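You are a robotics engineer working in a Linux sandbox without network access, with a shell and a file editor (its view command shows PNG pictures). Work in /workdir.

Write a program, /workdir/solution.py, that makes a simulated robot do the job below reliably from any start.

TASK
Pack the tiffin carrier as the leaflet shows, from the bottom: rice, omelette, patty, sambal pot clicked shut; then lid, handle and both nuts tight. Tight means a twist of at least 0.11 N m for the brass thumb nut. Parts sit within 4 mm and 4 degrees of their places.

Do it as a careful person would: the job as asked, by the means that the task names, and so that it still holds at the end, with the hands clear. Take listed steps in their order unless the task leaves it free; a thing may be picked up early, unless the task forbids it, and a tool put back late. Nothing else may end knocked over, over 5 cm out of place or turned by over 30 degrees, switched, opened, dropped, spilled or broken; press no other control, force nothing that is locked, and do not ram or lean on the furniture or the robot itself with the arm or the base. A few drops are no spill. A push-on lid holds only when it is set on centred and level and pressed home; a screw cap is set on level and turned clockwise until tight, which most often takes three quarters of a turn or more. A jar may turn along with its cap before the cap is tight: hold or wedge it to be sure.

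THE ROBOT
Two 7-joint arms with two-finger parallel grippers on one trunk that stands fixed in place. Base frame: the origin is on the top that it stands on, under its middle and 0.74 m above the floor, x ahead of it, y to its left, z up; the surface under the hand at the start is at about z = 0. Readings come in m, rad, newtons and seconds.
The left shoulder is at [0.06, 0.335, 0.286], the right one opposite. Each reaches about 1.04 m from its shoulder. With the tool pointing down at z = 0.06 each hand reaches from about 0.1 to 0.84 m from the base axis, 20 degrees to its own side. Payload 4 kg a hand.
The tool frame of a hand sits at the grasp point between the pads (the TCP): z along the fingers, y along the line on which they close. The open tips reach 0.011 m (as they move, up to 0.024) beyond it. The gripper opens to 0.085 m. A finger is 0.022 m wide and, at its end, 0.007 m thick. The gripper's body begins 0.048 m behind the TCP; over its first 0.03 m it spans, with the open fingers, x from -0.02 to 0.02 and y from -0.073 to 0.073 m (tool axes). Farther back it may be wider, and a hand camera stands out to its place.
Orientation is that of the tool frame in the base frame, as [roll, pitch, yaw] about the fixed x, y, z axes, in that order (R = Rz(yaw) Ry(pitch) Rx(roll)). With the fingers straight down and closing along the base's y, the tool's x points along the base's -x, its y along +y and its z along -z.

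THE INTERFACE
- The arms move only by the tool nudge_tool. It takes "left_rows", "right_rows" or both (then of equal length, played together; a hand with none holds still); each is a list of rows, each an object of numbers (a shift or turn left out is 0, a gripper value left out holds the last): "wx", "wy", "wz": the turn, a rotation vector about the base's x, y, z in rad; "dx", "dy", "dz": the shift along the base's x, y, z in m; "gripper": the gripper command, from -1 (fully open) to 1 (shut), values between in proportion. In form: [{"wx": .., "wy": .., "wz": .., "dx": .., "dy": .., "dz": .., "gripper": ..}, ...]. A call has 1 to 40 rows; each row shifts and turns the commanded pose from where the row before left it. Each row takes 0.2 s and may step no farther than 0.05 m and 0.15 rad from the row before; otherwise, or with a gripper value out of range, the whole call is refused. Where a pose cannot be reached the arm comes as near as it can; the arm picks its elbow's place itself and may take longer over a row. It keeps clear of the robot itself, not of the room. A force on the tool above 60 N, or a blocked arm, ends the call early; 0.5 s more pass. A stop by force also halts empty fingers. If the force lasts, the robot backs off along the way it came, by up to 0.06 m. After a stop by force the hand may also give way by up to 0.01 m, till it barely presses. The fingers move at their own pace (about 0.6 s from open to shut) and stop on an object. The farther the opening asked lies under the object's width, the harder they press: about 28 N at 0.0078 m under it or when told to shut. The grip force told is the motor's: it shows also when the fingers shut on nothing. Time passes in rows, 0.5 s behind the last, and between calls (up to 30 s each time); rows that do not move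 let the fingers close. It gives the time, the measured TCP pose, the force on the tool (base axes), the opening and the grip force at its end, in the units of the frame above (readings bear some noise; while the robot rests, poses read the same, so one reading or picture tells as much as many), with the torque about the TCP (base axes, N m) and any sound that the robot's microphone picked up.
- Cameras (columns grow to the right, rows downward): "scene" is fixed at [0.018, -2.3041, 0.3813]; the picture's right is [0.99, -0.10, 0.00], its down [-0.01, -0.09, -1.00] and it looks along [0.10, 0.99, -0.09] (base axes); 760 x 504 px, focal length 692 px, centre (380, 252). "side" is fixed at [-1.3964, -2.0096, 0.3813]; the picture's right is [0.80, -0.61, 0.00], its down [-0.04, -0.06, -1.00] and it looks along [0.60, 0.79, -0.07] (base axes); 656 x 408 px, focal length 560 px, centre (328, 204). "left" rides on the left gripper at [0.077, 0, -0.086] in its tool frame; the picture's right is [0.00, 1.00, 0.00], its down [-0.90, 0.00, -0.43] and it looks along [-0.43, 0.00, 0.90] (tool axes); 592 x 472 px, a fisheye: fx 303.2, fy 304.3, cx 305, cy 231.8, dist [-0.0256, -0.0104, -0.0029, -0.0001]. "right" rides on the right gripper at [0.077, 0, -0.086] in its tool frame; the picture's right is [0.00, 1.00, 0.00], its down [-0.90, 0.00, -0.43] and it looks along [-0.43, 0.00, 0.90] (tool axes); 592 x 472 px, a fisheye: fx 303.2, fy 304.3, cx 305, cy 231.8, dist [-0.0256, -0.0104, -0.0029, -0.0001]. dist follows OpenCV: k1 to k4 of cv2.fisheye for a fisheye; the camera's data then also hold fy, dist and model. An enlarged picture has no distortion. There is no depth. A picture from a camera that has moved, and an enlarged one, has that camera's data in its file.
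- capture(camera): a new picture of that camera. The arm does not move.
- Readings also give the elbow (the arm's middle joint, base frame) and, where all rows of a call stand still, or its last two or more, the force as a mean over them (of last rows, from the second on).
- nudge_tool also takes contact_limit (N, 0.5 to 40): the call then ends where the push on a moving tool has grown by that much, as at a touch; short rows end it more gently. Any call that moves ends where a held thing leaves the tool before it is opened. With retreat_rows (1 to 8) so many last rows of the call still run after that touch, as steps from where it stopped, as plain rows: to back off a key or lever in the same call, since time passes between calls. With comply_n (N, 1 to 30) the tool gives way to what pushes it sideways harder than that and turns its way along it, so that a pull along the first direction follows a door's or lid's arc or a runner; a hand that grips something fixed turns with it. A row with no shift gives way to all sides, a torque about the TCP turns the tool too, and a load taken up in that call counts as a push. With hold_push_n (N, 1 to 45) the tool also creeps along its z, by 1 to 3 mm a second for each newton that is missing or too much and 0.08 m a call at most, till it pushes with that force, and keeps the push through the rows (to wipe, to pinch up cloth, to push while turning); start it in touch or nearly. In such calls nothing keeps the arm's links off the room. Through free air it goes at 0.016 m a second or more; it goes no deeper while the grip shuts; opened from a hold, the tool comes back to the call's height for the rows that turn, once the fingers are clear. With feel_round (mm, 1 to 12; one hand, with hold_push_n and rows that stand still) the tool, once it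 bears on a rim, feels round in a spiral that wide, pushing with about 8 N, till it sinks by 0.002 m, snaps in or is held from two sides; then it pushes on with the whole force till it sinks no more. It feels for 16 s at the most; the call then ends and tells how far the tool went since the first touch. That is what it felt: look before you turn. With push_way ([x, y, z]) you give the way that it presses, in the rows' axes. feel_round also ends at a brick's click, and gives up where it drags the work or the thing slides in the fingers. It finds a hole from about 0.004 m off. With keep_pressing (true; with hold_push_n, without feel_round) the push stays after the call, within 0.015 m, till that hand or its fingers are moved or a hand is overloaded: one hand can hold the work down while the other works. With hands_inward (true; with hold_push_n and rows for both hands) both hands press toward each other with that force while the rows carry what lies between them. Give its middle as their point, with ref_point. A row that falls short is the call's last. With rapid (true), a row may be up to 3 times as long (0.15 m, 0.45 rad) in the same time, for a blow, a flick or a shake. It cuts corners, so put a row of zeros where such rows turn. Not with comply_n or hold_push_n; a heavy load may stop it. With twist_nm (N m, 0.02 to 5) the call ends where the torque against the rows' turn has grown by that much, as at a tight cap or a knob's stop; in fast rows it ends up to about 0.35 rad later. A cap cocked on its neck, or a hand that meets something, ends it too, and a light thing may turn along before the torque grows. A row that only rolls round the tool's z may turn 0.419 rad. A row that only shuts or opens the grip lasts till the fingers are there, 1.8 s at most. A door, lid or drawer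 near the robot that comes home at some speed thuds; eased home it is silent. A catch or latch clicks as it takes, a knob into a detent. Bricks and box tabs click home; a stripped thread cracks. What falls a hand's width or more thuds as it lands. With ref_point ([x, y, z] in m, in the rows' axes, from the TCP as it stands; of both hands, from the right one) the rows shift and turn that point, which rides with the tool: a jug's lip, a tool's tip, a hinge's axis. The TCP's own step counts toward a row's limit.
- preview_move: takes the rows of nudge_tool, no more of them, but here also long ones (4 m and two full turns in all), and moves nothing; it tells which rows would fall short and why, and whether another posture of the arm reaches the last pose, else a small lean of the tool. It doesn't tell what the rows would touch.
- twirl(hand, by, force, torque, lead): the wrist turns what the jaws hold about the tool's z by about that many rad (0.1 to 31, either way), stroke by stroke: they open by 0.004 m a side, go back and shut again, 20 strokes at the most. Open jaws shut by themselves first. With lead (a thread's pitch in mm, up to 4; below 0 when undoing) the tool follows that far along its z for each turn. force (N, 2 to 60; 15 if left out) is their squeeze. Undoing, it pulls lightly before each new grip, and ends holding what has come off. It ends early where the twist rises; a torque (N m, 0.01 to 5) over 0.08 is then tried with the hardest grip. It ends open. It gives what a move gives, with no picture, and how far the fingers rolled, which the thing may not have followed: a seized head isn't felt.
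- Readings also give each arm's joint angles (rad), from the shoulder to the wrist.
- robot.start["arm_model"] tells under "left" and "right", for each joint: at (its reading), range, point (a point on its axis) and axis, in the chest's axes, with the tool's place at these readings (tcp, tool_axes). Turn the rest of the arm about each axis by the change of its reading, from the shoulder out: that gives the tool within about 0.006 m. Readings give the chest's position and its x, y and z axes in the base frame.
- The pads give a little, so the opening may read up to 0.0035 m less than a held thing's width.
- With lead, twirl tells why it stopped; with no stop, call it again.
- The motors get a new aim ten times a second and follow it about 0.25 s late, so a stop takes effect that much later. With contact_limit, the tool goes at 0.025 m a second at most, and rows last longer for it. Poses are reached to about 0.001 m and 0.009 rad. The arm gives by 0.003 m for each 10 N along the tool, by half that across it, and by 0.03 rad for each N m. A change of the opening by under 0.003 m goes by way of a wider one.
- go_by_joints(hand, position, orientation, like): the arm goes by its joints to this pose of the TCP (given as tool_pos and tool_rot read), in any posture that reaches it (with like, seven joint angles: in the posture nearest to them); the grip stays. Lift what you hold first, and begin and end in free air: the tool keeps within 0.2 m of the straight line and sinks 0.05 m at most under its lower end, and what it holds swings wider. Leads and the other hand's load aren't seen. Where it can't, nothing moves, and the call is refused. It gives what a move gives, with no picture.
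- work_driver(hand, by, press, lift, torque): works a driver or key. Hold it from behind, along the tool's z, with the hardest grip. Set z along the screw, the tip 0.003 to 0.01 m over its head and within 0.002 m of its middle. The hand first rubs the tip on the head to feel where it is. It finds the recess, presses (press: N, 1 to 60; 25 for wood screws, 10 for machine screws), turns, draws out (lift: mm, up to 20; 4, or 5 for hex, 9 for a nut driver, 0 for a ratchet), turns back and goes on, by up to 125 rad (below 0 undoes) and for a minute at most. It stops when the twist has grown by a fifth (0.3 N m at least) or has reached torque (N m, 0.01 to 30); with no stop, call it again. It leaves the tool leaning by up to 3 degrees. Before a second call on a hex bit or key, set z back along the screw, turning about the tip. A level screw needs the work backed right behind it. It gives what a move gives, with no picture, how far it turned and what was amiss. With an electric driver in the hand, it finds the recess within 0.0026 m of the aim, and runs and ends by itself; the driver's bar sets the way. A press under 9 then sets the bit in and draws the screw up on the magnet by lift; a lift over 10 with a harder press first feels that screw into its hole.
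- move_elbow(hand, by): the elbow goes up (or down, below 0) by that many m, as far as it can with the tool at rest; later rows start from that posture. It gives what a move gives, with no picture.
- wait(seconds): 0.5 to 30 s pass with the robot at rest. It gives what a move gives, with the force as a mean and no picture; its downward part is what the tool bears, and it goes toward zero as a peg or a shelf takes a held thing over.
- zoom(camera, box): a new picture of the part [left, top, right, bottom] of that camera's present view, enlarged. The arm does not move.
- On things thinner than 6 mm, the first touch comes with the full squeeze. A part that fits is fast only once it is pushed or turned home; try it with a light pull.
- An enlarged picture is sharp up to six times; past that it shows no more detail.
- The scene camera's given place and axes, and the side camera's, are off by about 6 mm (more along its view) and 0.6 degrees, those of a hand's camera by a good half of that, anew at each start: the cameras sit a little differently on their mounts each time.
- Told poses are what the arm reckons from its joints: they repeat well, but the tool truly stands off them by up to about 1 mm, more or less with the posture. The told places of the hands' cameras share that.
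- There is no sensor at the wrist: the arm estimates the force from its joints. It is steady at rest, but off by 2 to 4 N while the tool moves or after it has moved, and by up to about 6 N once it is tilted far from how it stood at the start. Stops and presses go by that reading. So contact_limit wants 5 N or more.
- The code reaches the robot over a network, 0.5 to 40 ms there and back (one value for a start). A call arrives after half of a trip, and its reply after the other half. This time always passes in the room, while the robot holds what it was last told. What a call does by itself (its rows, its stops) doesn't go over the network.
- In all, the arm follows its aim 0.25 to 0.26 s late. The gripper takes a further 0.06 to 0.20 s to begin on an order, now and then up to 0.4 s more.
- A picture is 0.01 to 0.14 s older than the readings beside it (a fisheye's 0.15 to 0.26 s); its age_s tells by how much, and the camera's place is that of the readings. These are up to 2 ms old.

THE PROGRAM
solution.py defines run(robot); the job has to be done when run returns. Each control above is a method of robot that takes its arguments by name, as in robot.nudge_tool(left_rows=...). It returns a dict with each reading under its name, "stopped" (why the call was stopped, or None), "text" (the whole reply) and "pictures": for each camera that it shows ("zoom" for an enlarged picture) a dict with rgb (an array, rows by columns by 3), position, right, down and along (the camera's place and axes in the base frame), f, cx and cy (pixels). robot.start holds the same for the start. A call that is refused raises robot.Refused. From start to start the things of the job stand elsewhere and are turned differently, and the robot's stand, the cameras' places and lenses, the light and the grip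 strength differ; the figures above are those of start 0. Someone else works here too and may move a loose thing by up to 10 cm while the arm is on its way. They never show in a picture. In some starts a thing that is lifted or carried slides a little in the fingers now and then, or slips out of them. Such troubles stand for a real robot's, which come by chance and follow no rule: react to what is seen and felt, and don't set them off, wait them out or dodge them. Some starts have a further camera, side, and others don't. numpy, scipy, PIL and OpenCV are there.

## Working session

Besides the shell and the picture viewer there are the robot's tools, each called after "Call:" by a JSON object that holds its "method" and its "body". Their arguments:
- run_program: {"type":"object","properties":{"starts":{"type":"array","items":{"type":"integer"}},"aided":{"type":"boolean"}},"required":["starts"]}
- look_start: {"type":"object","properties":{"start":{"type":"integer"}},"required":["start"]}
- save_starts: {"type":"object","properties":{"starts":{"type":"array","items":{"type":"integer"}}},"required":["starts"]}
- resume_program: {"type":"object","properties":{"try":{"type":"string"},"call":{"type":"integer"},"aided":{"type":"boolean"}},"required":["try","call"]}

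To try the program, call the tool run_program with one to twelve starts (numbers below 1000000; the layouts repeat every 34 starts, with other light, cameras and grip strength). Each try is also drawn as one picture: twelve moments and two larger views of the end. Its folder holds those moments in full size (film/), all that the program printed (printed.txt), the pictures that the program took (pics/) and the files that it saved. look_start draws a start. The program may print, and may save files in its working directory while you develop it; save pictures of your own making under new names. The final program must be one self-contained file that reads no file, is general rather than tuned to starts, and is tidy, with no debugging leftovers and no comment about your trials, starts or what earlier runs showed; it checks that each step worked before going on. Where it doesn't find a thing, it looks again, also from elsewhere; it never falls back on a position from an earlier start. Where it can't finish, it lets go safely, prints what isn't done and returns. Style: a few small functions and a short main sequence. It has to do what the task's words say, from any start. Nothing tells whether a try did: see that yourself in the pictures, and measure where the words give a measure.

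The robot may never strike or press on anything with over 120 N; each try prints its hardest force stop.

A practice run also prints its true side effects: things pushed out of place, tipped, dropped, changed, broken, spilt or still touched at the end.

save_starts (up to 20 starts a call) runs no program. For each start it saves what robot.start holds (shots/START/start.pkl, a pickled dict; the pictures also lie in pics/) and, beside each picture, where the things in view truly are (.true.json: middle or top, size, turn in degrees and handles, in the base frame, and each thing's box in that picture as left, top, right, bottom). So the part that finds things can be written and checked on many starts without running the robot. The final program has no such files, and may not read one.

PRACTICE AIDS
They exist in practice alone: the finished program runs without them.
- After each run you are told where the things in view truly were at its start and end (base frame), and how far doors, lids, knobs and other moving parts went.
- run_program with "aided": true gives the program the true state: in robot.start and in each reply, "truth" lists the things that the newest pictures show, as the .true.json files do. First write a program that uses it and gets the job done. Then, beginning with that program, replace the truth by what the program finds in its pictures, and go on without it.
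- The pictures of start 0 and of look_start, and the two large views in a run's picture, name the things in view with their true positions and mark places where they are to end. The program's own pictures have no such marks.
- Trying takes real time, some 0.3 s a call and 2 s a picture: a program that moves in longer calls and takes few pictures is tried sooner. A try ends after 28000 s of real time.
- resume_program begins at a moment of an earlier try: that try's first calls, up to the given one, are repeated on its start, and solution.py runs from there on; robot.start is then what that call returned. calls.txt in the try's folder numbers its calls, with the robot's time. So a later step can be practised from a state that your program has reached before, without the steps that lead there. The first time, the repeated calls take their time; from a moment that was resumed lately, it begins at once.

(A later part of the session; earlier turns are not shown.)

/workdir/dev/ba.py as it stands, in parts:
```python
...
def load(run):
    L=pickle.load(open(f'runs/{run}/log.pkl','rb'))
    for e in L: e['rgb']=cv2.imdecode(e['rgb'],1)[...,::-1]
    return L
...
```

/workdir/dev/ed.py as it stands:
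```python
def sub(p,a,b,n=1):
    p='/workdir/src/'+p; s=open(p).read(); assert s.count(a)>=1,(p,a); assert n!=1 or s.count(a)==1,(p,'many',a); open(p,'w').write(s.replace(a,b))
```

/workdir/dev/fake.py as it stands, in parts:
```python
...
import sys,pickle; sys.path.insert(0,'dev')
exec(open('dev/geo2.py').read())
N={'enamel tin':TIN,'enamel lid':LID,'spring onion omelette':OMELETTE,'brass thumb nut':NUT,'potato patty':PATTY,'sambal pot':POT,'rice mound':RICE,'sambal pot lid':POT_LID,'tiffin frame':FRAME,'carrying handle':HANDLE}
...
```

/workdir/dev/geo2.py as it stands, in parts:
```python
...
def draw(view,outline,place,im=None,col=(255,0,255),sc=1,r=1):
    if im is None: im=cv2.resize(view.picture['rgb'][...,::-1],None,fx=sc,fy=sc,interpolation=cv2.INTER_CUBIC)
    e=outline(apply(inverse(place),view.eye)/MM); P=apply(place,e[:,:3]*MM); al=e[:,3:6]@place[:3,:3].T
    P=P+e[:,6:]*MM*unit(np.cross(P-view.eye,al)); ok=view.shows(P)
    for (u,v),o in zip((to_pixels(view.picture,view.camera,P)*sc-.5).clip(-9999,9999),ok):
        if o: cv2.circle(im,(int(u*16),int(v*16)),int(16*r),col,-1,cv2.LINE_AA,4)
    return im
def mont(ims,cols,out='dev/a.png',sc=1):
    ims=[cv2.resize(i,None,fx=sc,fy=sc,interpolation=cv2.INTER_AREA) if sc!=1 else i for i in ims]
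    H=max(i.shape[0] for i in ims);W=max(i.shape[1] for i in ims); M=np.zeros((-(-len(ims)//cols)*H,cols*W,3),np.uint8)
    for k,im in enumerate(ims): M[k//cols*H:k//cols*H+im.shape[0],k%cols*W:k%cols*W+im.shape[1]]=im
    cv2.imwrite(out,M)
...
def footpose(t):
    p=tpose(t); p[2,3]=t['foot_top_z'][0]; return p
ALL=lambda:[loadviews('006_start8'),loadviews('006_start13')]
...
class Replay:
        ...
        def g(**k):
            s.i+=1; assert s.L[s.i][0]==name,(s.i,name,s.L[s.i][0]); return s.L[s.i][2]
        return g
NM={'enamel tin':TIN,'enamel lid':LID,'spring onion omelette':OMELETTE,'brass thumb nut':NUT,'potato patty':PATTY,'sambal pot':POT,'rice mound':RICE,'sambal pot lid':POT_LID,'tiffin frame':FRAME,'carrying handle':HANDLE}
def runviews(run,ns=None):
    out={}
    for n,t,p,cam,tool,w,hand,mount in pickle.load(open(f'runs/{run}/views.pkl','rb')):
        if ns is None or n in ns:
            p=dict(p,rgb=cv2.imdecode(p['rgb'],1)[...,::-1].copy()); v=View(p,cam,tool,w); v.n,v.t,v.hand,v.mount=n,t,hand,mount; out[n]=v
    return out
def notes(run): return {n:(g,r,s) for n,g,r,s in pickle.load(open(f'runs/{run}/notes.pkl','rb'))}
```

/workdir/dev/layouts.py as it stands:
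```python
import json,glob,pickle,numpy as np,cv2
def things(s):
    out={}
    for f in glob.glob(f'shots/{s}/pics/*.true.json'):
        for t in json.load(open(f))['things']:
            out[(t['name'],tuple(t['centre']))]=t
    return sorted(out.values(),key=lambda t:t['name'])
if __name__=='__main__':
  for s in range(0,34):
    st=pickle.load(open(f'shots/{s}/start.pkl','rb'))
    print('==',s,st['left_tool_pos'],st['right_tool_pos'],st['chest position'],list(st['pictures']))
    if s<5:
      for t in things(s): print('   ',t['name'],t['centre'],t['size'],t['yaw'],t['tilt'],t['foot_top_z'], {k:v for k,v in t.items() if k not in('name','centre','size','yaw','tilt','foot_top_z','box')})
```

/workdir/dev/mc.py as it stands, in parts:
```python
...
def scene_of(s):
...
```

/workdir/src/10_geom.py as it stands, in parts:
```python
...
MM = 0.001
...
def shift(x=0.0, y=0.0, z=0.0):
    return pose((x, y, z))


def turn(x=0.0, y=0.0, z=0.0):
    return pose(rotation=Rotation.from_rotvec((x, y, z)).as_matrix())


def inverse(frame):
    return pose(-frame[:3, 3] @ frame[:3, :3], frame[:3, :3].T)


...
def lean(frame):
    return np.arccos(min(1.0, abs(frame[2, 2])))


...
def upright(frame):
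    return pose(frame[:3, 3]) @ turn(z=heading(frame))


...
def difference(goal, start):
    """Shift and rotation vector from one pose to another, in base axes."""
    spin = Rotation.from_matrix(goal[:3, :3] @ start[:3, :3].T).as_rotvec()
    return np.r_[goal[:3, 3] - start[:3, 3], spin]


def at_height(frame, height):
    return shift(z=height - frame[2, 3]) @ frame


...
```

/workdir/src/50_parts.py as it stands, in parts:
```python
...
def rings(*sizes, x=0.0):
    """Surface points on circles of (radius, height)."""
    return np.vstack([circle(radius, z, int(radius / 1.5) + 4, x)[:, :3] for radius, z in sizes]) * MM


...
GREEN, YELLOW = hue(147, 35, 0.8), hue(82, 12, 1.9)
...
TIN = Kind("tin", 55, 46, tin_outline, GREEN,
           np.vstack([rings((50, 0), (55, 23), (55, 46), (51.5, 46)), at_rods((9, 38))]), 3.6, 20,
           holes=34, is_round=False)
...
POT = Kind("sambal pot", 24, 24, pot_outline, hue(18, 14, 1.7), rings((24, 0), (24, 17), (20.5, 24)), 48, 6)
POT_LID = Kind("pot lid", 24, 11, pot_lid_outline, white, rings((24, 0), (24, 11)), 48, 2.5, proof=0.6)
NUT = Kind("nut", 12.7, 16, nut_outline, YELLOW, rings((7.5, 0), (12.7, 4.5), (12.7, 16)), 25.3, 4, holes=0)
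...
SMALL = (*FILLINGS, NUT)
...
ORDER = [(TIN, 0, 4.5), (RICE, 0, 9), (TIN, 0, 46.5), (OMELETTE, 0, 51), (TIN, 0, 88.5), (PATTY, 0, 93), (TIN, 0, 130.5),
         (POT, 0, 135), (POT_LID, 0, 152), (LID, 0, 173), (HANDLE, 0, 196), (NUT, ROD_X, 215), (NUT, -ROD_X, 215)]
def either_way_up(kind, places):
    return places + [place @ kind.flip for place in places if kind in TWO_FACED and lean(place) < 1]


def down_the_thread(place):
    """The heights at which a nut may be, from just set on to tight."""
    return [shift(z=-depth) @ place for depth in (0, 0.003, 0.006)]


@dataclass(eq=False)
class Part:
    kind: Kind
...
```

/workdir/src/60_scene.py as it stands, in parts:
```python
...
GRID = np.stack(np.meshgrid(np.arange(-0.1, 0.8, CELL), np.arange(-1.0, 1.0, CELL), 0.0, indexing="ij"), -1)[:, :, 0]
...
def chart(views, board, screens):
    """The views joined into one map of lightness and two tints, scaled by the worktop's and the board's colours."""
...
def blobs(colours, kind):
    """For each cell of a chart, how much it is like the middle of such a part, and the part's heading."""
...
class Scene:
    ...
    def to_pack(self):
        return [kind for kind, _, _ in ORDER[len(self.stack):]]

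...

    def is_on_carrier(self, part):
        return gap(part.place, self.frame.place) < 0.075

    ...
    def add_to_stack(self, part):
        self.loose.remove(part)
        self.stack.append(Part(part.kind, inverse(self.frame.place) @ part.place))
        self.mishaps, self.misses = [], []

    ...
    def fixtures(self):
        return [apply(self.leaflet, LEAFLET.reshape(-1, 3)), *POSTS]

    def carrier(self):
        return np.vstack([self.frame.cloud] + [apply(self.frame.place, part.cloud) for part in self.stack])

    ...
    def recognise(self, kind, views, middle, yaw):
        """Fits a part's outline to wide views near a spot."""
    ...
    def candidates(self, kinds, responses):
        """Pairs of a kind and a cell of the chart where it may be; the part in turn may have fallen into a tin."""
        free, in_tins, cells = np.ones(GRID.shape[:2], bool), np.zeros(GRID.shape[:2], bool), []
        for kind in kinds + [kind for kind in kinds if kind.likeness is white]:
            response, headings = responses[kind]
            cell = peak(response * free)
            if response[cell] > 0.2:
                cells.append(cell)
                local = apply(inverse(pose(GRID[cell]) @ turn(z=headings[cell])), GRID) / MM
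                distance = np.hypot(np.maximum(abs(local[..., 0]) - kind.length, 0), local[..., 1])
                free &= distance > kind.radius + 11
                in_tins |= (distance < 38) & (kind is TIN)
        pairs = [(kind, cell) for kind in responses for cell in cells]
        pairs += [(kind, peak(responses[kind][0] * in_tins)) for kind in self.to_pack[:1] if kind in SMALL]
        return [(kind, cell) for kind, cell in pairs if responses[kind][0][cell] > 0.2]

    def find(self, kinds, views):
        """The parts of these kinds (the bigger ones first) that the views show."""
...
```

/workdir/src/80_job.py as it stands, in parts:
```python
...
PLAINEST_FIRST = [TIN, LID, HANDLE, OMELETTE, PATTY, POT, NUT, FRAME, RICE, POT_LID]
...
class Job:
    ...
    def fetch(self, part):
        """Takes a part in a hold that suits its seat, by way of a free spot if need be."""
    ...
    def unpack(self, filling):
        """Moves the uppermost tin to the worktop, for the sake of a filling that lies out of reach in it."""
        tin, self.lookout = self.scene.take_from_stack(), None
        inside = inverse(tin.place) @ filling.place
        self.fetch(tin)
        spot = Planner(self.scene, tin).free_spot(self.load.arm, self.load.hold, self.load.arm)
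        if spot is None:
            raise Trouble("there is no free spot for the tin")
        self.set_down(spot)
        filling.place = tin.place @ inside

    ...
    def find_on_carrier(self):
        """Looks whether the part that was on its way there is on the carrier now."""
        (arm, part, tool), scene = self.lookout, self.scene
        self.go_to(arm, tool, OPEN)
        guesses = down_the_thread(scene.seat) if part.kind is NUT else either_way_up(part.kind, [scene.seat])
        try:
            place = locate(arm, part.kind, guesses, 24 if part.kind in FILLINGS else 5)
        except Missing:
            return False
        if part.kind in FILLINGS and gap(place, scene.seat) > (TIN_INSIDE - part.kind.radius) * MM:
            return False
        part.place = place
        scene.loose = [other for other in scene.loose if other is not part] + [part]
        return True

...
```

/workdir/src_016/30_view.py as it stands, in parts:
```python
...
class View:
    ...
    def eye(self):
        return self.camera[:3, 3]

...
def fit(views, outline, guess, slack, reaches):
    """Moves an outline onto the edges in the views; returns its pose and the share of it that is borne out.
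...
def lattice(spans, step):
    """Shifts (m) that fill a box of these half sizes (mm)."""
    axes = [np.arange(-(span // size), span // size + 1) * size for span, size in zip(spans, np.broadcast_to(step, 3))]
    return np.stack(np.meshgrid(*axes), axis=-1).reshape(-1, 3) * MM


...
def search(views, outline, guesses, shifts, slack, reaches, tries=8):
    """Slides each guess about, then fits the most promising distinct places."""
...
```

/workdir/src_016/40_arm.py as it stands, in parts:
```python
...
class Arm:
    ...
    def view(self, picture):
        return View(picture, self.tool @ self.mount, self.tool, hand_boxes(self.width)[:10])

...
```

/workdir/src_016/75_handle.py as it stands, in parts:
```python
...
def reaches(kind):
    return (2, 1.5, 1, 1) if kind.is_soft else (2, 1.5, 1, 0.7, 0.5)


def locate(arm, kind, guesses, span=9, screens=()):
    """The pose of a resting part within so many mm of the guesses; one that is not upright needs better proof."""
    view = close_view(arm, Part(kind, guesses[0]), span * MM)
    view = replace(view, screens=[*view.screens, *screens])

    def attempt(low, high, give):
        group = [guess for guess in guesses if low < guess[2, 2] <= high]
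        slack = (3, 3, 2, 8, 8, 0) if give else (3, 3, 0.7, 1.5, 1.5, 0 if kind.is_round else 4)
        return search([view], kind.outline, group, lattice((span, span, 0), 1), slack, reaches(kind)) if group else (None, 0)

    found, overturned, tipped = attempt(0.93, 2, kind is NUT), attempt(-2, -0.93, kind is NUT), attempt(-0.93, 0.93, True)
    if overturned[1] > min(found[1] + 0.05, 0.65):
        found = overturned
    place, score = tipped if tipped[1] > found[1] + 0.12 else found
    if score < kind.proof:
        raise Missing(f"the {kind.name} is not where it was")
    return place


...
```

View /workdir/dev/a.png

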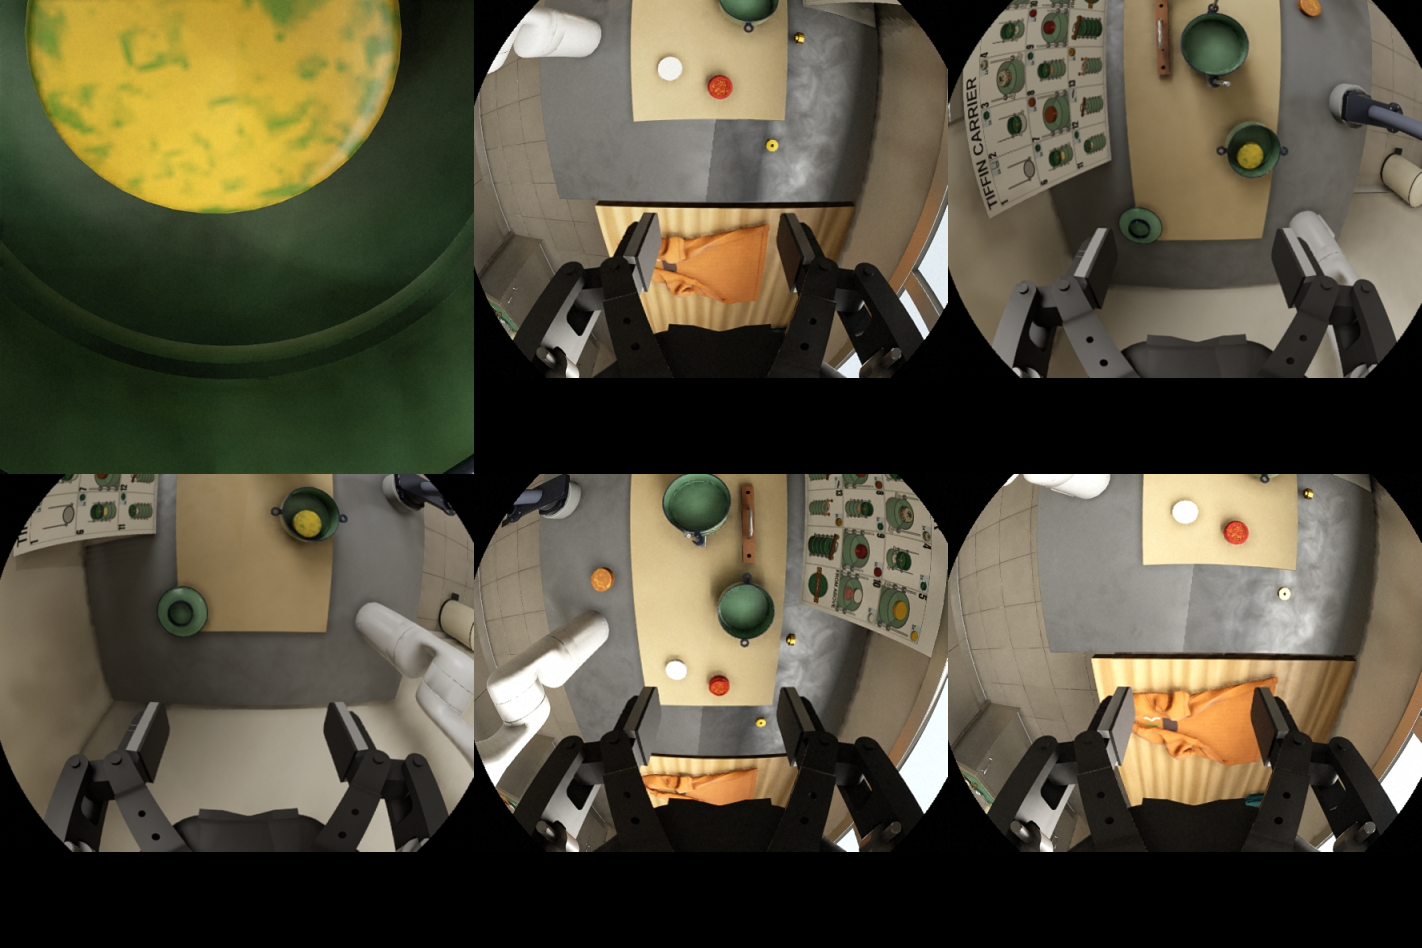

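```bash
cd /workdir; cat > dev/t_dbg.py <<'E'
exec(open('dev/mc.py').read())
run='020_start30'; V=runviews(run); s=30
views=[V[k] for k in (439,443,446,450)]
sc,_=scene_of(s); sc.board=shift(.33931,-.08795)@turn(z=np.radians(.07)); sc.frame.place=shift(.32316,-.08619,.008)@turn(z=np.radians(91.3))
sc.stack=[Part(k,shift(x*MM,0,z*MM)) for k,x,z in ORDER[:3]]; kinds=sorted(sc.to_pack,key=PLAINEST_FIRST.index)
colours=chart(views,sc.board,sc.fixtures()+[sc.carrier()])
R={k:blobs(colours,k) for k in set(kinds)}
c=np.unravel_index(np.argmin(np.linalg.norm(GRID[...,:2]-(.24,.131),axis=-1)),GRID.shape[:2])
col=colours[c[0]-5:c[0]+6,c[1]-5:c[1]+6].reshape(-1,3); m=np.median(col,0); print(m,np.degrees(np.arctan2(m[2],m[1])),np.hypot(m[1],m[2]))
print({k.name:R[k][0][c[0]-4:c[0]+5,c[1]-4:c[1]+5].max().round(2) for k in R})
for k,cell in sc.candidates(kinds,R): print(k.name,GRID[cell]*1e3,R[k][0][cell].round(2),sc.recognise(k,views,GRID[cell],R[k][1][cell])[1].round(2))
E
python dev/t_dbg.py; cat dev/t_in.py | head -30
```

```text
[0.4  0.3  2.68] 83.68161305889484 2.6951220957282014
{'tin': np.float32(0.35), 'patty': np.float32(0.01), 'pot lid': np.float32(1.45), 'omelette': np.float32(0.94), 'nut': np.float32(0.2), 'lid': np.float32(0.35), 'sambal pot': np.float32(0.0), 'handle': np.float32(-0.0)}
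tin [490. 315.   0.] 0.84 0.26
tin [ 417.5 -292.5    0. ] 0.71 0.64
tin [227.5 112.5   0. ] 0.48 0.69
patty [ 112.5 -215.     0. ] 0.84 0.69
pot lid [ 417.5 -292.5    0. ] 0.41 0.35
pot lid [227.5 112.5   0. ] 0.36 0.35
pot lid [ 265.  -432.5    0. ] 0.85 0.84
pot lid [ 735. -310.    0.] 0.47 0.32
nut [227.5 112.5   0. ] 0.2 0.33
nut [ 470.  -587.5    0. ] 0.98 0.83
nut [ 517.5 -357.5    0. ] 0.67 0.5
lid [490. 315.   0.] 0.83 0.57
lid [ 417.5 -292.5    0. ] 0.71 0.39
lid [227.5 112.5   0. ] 0.48 0.38
sambal pot [ 362.5 -472.5    0. ] 0.76 0.57
handle [ 417.5 -115.     0. ] 0.65 0.64
exec(open('dev/mc.py').read())
for s in map(int,sys.argv[1:]):
  for stage in (1,3,5,7):
    sc,arms=scene_of(s)
    for k,x,z in ORDER[:stage+1]:
        p=[p for p in sc.loose if p.kind is k][0]
        if len(sc.stack)==stage: break
        sc.loose.remove(p); sc.stack.append(Part(k,shift(x*MM,0,z*MM)))
    out=[]; t0=time.time()
    for r in (0,4,8,12,16,20):
        row=''
        for a in range(0,360,30) if r else (0,):
            p.place=sc.seat@turn(z=np.radians(a))@shift(r*MM)
            try: q=Planner(sc,p).plan(arms); row+='d' if q[3] is None else 'r'
            except Trouble: row+='.'
        out.append(row)
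    print(s,k.name,*out,'%.0fs'%(time.time()-t0),flush=True)
```

```bash
cd /workdir; cat > dev/t_dbg.py <<'E'
exec(open('dev/geo2.py').read())
run='020_start2'; V=runviews(run,[217,226]); N=notes(run); ims=[]
for n in (217,226):
    v=V[n]; g=N[n][0]
    print([(t['centre'],t['foot_top_z'],t.get('tilt'),t['yaw']) for t in v.t if t['name']=='enamel tin'])
    for name,gs in dict(x=[g@shift(z=.035)@turn(x=a)@shift(z=-.035) for a in (-.12,-.06,0,.06,.12)],y=[g@shift(z=.035)@turn(y=a)@shift(z=-.035) for a in (-.12,-.06,0,.06,.12)]).items():
        p,s=search([v],TIN.outline,gs,lattice((5,5,0),1),(3,3,.7,1.5,1.5,4),reaches(TIN)); print(name,s,difference(inverse(g)@p,np.eye(4))*np.repeat([1e3,57.3],3))
    p,s=search([v],TIN.outline,gs,lattice((5,5,0),1),(3,3,3,8,8,4),(4,3)+reaches(TIN)); print('free',s,difference(inverse(g)@p,np.eye(4))*np.repeat([1e3,57.3],3))
    p,s=fit([v],TIN.outline,g,(3,3,3,8,8,4),(6,4,3)+reaches(TIN)); print('fit',s,difference(inverse(g)@p,np.eye(4))*np.repeat([1e3,57.3],3))
    ims.append(draw(v,TIN.outline,p,r=1.5))
mont(ims,2,sc=1)
E
python dev/t_dbg.py
```

```text
[([0.353, 0.087, 0.036], [0.013, 0.059], 0, -94.0), ([0.354, 0.089, 0.08], [0.046, 0.114], 7, -94.0), ([0.148, -0.042, 0.028], [-0.004, 0.06], 6, -157.0), ([0.413, -0.088, 0.031], [0.008, 0.054], 0, -90.0)]
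x 0.4299059060275928 [ 3.99 -1.84  0.7  -5.7  -1.34 -0.64]
y 0.563110464712684 [ 6.05  0.41  0.69  0.23 -7.07 -0.61]
free 0.8124282098537607 [ 5.04 -1.48  2.76 -1.97 -6.47 -0.56]
fit 0.43085393284227713 [ 3.1   0.22  1.69  1.49 -3.66 -0.05]
[([0.353, 0.087, 0.036], [0.013, 0.059], 0, -94.0), ([0.354, 0.089, 0.08], [0.046, 0.114], 7, -94.0), ([0.148, -0.042, 0.028], [-0.004, 0.06], 6, -157.0), ([0.413, -0.088, 0.031], [0.008, 0.054], 0, -90.0)]
x 0.3841033164052581 [ 0.67 -3.53  0.15 -6.16 -0.56  0.68]
y 0.5319967744142656 [ 5.17  2.02  0.29  0.04 -7.7   2.38]
free 0.5572496895689246 [ 5.04  0.08  1.45 -2.95 -7.44  2.44]
fit 0.5034516356067639 [ 3.4   0.7   1.11 -1.49 -4.91  1.62]
```

View /workdir/dev/a.png

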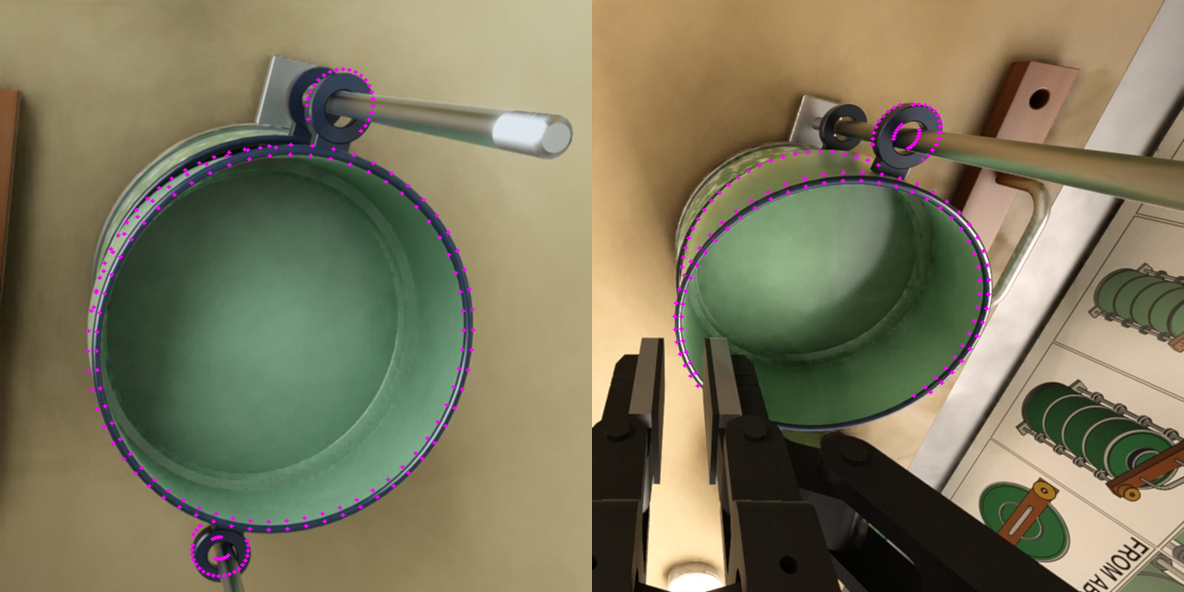

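```bash
cd /workdir; cp -r src src_020; cat dev/ed.py; python - <<'E'
exec(open('dev/ed.py').read())
sub('50_parts.py','rings((50, 0), (55, 23), (55, 46), (51.5, 46))','rings((50, 0), (55, 23), (55, 45), (51.5, 45))')
sub('50_parts.py','48, 2.5, proof=0.6)','48, 2.5, proof=0.5)')
sub('50_parts.py','''@dataclass(eq=False)
class Part:''','''def hung_up(place):
    """The ways in which a tin may hang on the rods, with one side on the rim below."""
    return [place @ shift(z=0.0375) @ turn(*0.12 * turn(z=angle)[:3, 0]) @ shift(z=-0.035)
            for angle in np.arange(8) * np.pi / 4]


@dataclass(eq=False)
class Part:''')
sub('60_scene.py','''        self.stack.append(Part(part.kind, inverse(self.frame.place) @ part.place))
''','''        place = at_height(upright(part.place), self.seat[2, 3])
        self.stack.append(Part(part.kind, inverse(self.frame.place) @ place))
''')
sub('60_scene.py','''    def is_on_carrier(self, part):''','''    def landings(self):
        """The ways in which the next part may have come to lie on the carrier."""
        kind, seat = self.to_pack[0], self.seat
        if kind is NUT:
            return down_the_thread(seat)
        return [seat, *hung_up(seat)] if kind is TIN else either_way_up(kind, [seat])

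    def is_on_carrier(self, part):''')
sub('60_scene.py','in_tins |= (distance < 38) & (kind is TIN)','in_tins |= (distance < 38) & (kind.likeness is GREEN)')
sub('60_scene.py','for kind in self.to_pack[:1] if kind in SMALL]','for kind in self.to_pack[:2] if kind in SMALL]')
sub('60_scene.py','the part in turn may have fallen into a tin."""','the next parts may also lie in a tin."""')
sub('75_handle.py','''    if score < kind.proof:
        raise''','''    if score < kind.proof or (kind is POT_LID and is_red(view, Part(kind, place).middle)):
        raise''')
sub('75_handle.py','''def locate(arm,''','''def is_red(view, point):
    red, _, blue = np.median(view.colours(point + lattice((6, 6, 0), 2)), axis=0)
    return red - blue > 0.45


def locate(arm,''')
sub('80_job.py','''        inside = inverse(tin.place) @ filling.place
        self.fetch(tin)
''','''        self.fetch(tin)
        inside = inverse(self.load.origin) @ filling.place
''')
sub('80_job.py','filling.place = tin.place @ inside','filling.place = spot @ inside')
sub('80_job.py','''        guesses = down_the_thread(scene.seat) if part.kind is NUT else either_way_up(part.kind, [scene.seat])
''','')
sub('80_job.py','locate(arm, part.kind, guesses, 24','locate(arm, part.kind, scene.landings(), 24')
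E
cat > dev/t_dbg.py <<'E'
exec(open('dev/geo2.py').read())
import re,os
class A:
    def __init__(s,v): s.v=v
    def look(s,*a): return s.v
_s=search
def search(*a,**k):
    r=_s(*a,**k); S.append(r[1]); return r
for run in sorted(os.listdir('runs')):
    if run[:3] not in('012','013','014','015','016','019','020') or not os.path.exists(f'runs/{run}/views.pkl'): continue
    kind=None; todo=[]
    for l in open(f'runs/{run}/out.txt'):
        if 'PACK ' in l and 'UNPACK' not in l: kind=l.split('PACK ')[1].strip()
        if 'on carrier?' in l and kind in('tin','pot lid'): todo.append((int(l[1:].split()[0]),kind,l.split()[-2]))
    if not todo: continue
    V=runviews(run,[t[0] for t in todo]); N=pickle.load(open(f'runs/{run}/notes.pkl','rb'))
    for n,kind,was in todo:
        g=[x for x in N if x[0]==n]
        if not g or n not in V: continue
        g=g[0][1]; S=[]
        try: p=locate(A(V[n]),TIN,[g,*hung_up(g)],5) if kind=='tin' else locate(A(V[n]),POT_LID,either_way_up(POT_LID,[g]),24); r='found tilt %.1f'%np.degrees(lean(p))
        except Missing: r='missing'
        print(run,n,kind,was,r,np.round(S,2))
E
python dev/t_dbg.py
```

```text
def sub(p,a,b,n=1):
    p='/workdir/src/'+p; s=open(p).read(); assert s.count(a)>=1,(p,a); assert n!=1 or s.count(a)==1,(p,'many',a); open(p,'w').write(s.replace(a,b))
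012_start10 56 tin True found tilt 0.2 [0.76]
012_start28 472 pot lid True missing [0.52 0.5 ]
012_start28 490 pot lid True missing [0.53 0.46]
012_start28 516 pot lid True missing [0.53 0.43]
012_start28 537 pot lid True missing [0.52 0.51]
012_start28 561 pot lid True missing [0.54 0.47]
012_start28 587 pot lid True missing [0.51 0.51]
012_start28 613 pot lid True missing [0.54 0.51]
012_start4 76 tin False missing [0.24]
012_start5 224 tin False missing [0.24]
012_start5 516 tin False missing [0.19]
016_start1 315 tin False missing [0.27]
016_start1 386 tin False missing [0.25]
016_start1 457 tin False missing [0.27]
016_start1 528 tin False missing [0.26]
016_start8 504 tin False missing [0.22]
016_start8 572 tin False missing [0.19]
016_start8 643 tin False missing [0.14]
016_start8 713 tin False missing [0.19]
019_start5 68 tin True found tilt 0.2 [0.78]
020_start13 542 tin True found tilt 0.0 [0.81]
020_start2 217 tin True found tilt 6.8 [0.8]
020_start2 322 tin True found tilt 0.5 [0.76]
020_start25 490 tin True found tilt 0.1 [0.81]
020_start25 714 tin True found tilt 0.1 [0.81]
020_start25 880 pot lid False found tilt 0.1 [0.54 0.55]
020_start30 67 tin True found tilt 0.1 [0.78]
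020_start30 263 tin True found tilt 0.2 [0.83]
```

```bash
cd /workdir; python - <<'E'
exec(open('dev/geo2.py').read())
import re,os
out=[]
for run in sorted(os.listdir('runs')):
    if run[:3] not in('012','013','014','015','016','019','020') or not os.path.exists(f'runs/{run}/views.pkl'): continue
    ns=[int(l[1:].split()[0]) for l in open(f'runs/{run}/out.txt') if '  locate pot lid' in l]
    if not ns: continue
    V=runviews(run,ns); N=pickle.load(open(f'runs/{run}/notes.pkl','rb'))
    for n in ns:
        g=max([x for x in N if x[0]==n],key=lambda x:x[3]); v=V[n]
        if g[2][2,3]>.1: continue
        c=np.median(v.colours(Part(POT_LID,g[2]).middle+lattice((6,6,0),2)),axis=0); out.append((round(float(c[0]-c[2]),2),run[4:],round(float(g[2][2,2]),1),round(float(g[3]),2)))
print(sorted(out)[-8:],len(out)); print(sorted(out,key=lambda o:o[3])[:6])
E
timeout 550 python dev/fake.py 0 7 2>&1 | tail -12; python dev/t_resurvey.py 020_start30 | head -3
```

```text
[(0.17, 'start46', 1.0, 0.89), (0.17, 'start50', 1.0, 0.76), (0.19, 'start16', 1.0, 0.88), (0.21, 'start19', 1.0, 0.87), (0.21, 'start57', 1.0, 0.97), (0.23, 'start19', 0.9, 0.92), (0.26, 'start17', 1.0, 0.98), (0.36, 'start21', 0.7, 0.64)] 53
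[(0.36, 'start21', 0.7, 0.64), (0.13, 'start54', 1.0, 0.7), (0.17, 'start50', 1.0, 0.76), (0.02, 'start13', 1.0, 0.8), (0.04, 'start25', 1.0, 0.8), (0.07, 'start58', 1.0, 0.81)]
0 473 12
Trouble: the nut has seized above the handle
Trouble: the nut has seized above the handle
Trouble: the nut has seized above the handle
Trouble: the nut has seized above the handle
Trouble: the nut has seized above the handle
Trouble: the nut has seized above the handle
Trouble: the nut has seized above the handle
Trouble: the nut has seized above the handle
Giving up: too many attempts
Not done: nut, nut
7 489 13
start30 179 rice err 1 tilt 0   [1.39 0.99 0.93]
```

```bash
cd /workdir; sed -i 's/return red - blue > 0.45/return red - blue > 0.55/' src/75_handle.py; cat > dev/t_dbg.py <<'E'
exec(open('dev/mc.py').read())
run='020_start30'; V=runviews(run); s=30
views=[V[k] for k in (439,443,446,450)]
sc,_=scene_of(s); sc.board=shift(.33931,-.08795)@turn(z=np.radians(.07)); sc.frame.place=shift(.32316,-.08619,.008)@turn(z=np.radians(91.3))
for st in (2,3):
    sc.stack=[Part(k,shift(x*MM,0,z*MM)) for k,x,z in ORDER[:st]]; kinds=sorted(sc.to_pack,key=PLAINEST_FIRST.index)
    print([(p.kind.name,(p.middle*1e3).round().tolist()) for p in sc.find(kinds,views)])
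E
python dev/t_dbg.py; sed -n 1,40p dev/t_find.py; dev/build.sh
```

```text
[('tin', [413.0, -287.0, 31.0]), ('tin', [238.0, 115.0, 31.0]), ('lid', [490.0, 316.0, 19.0]), ('handle', [417.0, -115.0, 32.0]), ('omelette', [238.0, 132.0, 17.0]), ('patty', [109.0, -216.0, 10.0]), ('sambal pot', [362.0, -472.0, 20.0]), ('nut', [524.0, -358.0, 8.0]), ('nut', [473.0, -589.0, 8.0]), ('pot lid', [264.0, -431.0, 13.0])]
[('tin', [413.0, -287.0, 31.0]), ('tin', [238.0, 115.0, 31.0]), ('lid', [490.0, 316.0, 19.0]), ('handle', [417.0, -115.0, 32.0]), ('omelette', [238.0, 132.0, 17.0]), ('patty', [109.0, -216.0, 10.0]), ('sambal pot', [362.0, -472.0, 20.0]), ('nut', [524.0, -358.0, 8.0]), ('nut', [473.0, -589.0, 8.0]), ('pot lid', [264.0, -431.0, 13.0])]
exec(open('dev/geo2.py').read())
import time,collections
NAMES={'enamel tin':TIN,'enamel lid':LID,'spring onion omelette':OMELETTE,'brass thumb nut':NUT,'potato patty':PATTY,'sambal pot':POT,'rice mound':RICE,'sambal pot lid':POT_LID,'tiffin frame':FRAME,'carrying handle':HANDLE}
KINDS=[TIN]*4+[LID,HANDLE,OMELETTE,PATTY,POT,NUT,NUT,FRAME,RICE,POT_LID]
S=collections.defaultdict(list); O=collections.defaultdict(list)
old=linear_sum_assignment
def linear_sum_assignment(m,maximize):
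    r,c=old(m,maximize=True)
    for i,j in zip(r,c):
        S[KINDS[i].name].append(m[i,j]); O[KINDS[i].name].append(m[i,j]-max(m[i,k] for k in range(m.shape[1]) if k not in [c[a] for a in range(len(r)) if KINDS[r[a]] is KINDS[i]]))
    return r,c
E=collections.defaultdict(list)
for s in SURV:
    V=loadviews(f'008_start{s}'); T,B0=truth_of(s); t0=time.time()
    B=find_board([v for v in V if v.tag=='start']); V=[v for v in V if v.tag=='survey']
    sc=Scene(fit(V,board_outline,B,(10,10,0,0,0,2),(6,4,3,2))[0]); sc.leaflet=find_leaflet(V,sc.board)
    P=sc.find(KINDS,V); bad=[]
    for p in P:
        t=min([t for t in T if NAMES.get(t['name']) is p.kind],key=lambda t:np.linalg.norm(p.middle-t['centre'])); d=(p.middle-t['centre'])*1e3
        dy=0 if p.kind.is_round else (np.degrees(heading(p.place))-t['yaw']+90)%180-90
        e=np.r_[np.hypot(*d[:2]),d[2],dy,np.degrees(lean(p.place))-t['tilt']]; E[p.kind.name].append(abs(e))
        if (abs(e)>(5,3,4,5)).any(): bad.append((p.kind.name,e.round(1).tolist(),t['tilt']))
    print(s,len(P),round(time.time()-t0,1),bad)
for k in S: print(k,'merit',np.min(S[k]).round(2),np.median(S[k]).round(2),'margin',np.sort(O[k])[:3],'err',np.median(E[k],0),np.max(E[k],0))
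1708 solution.py
```

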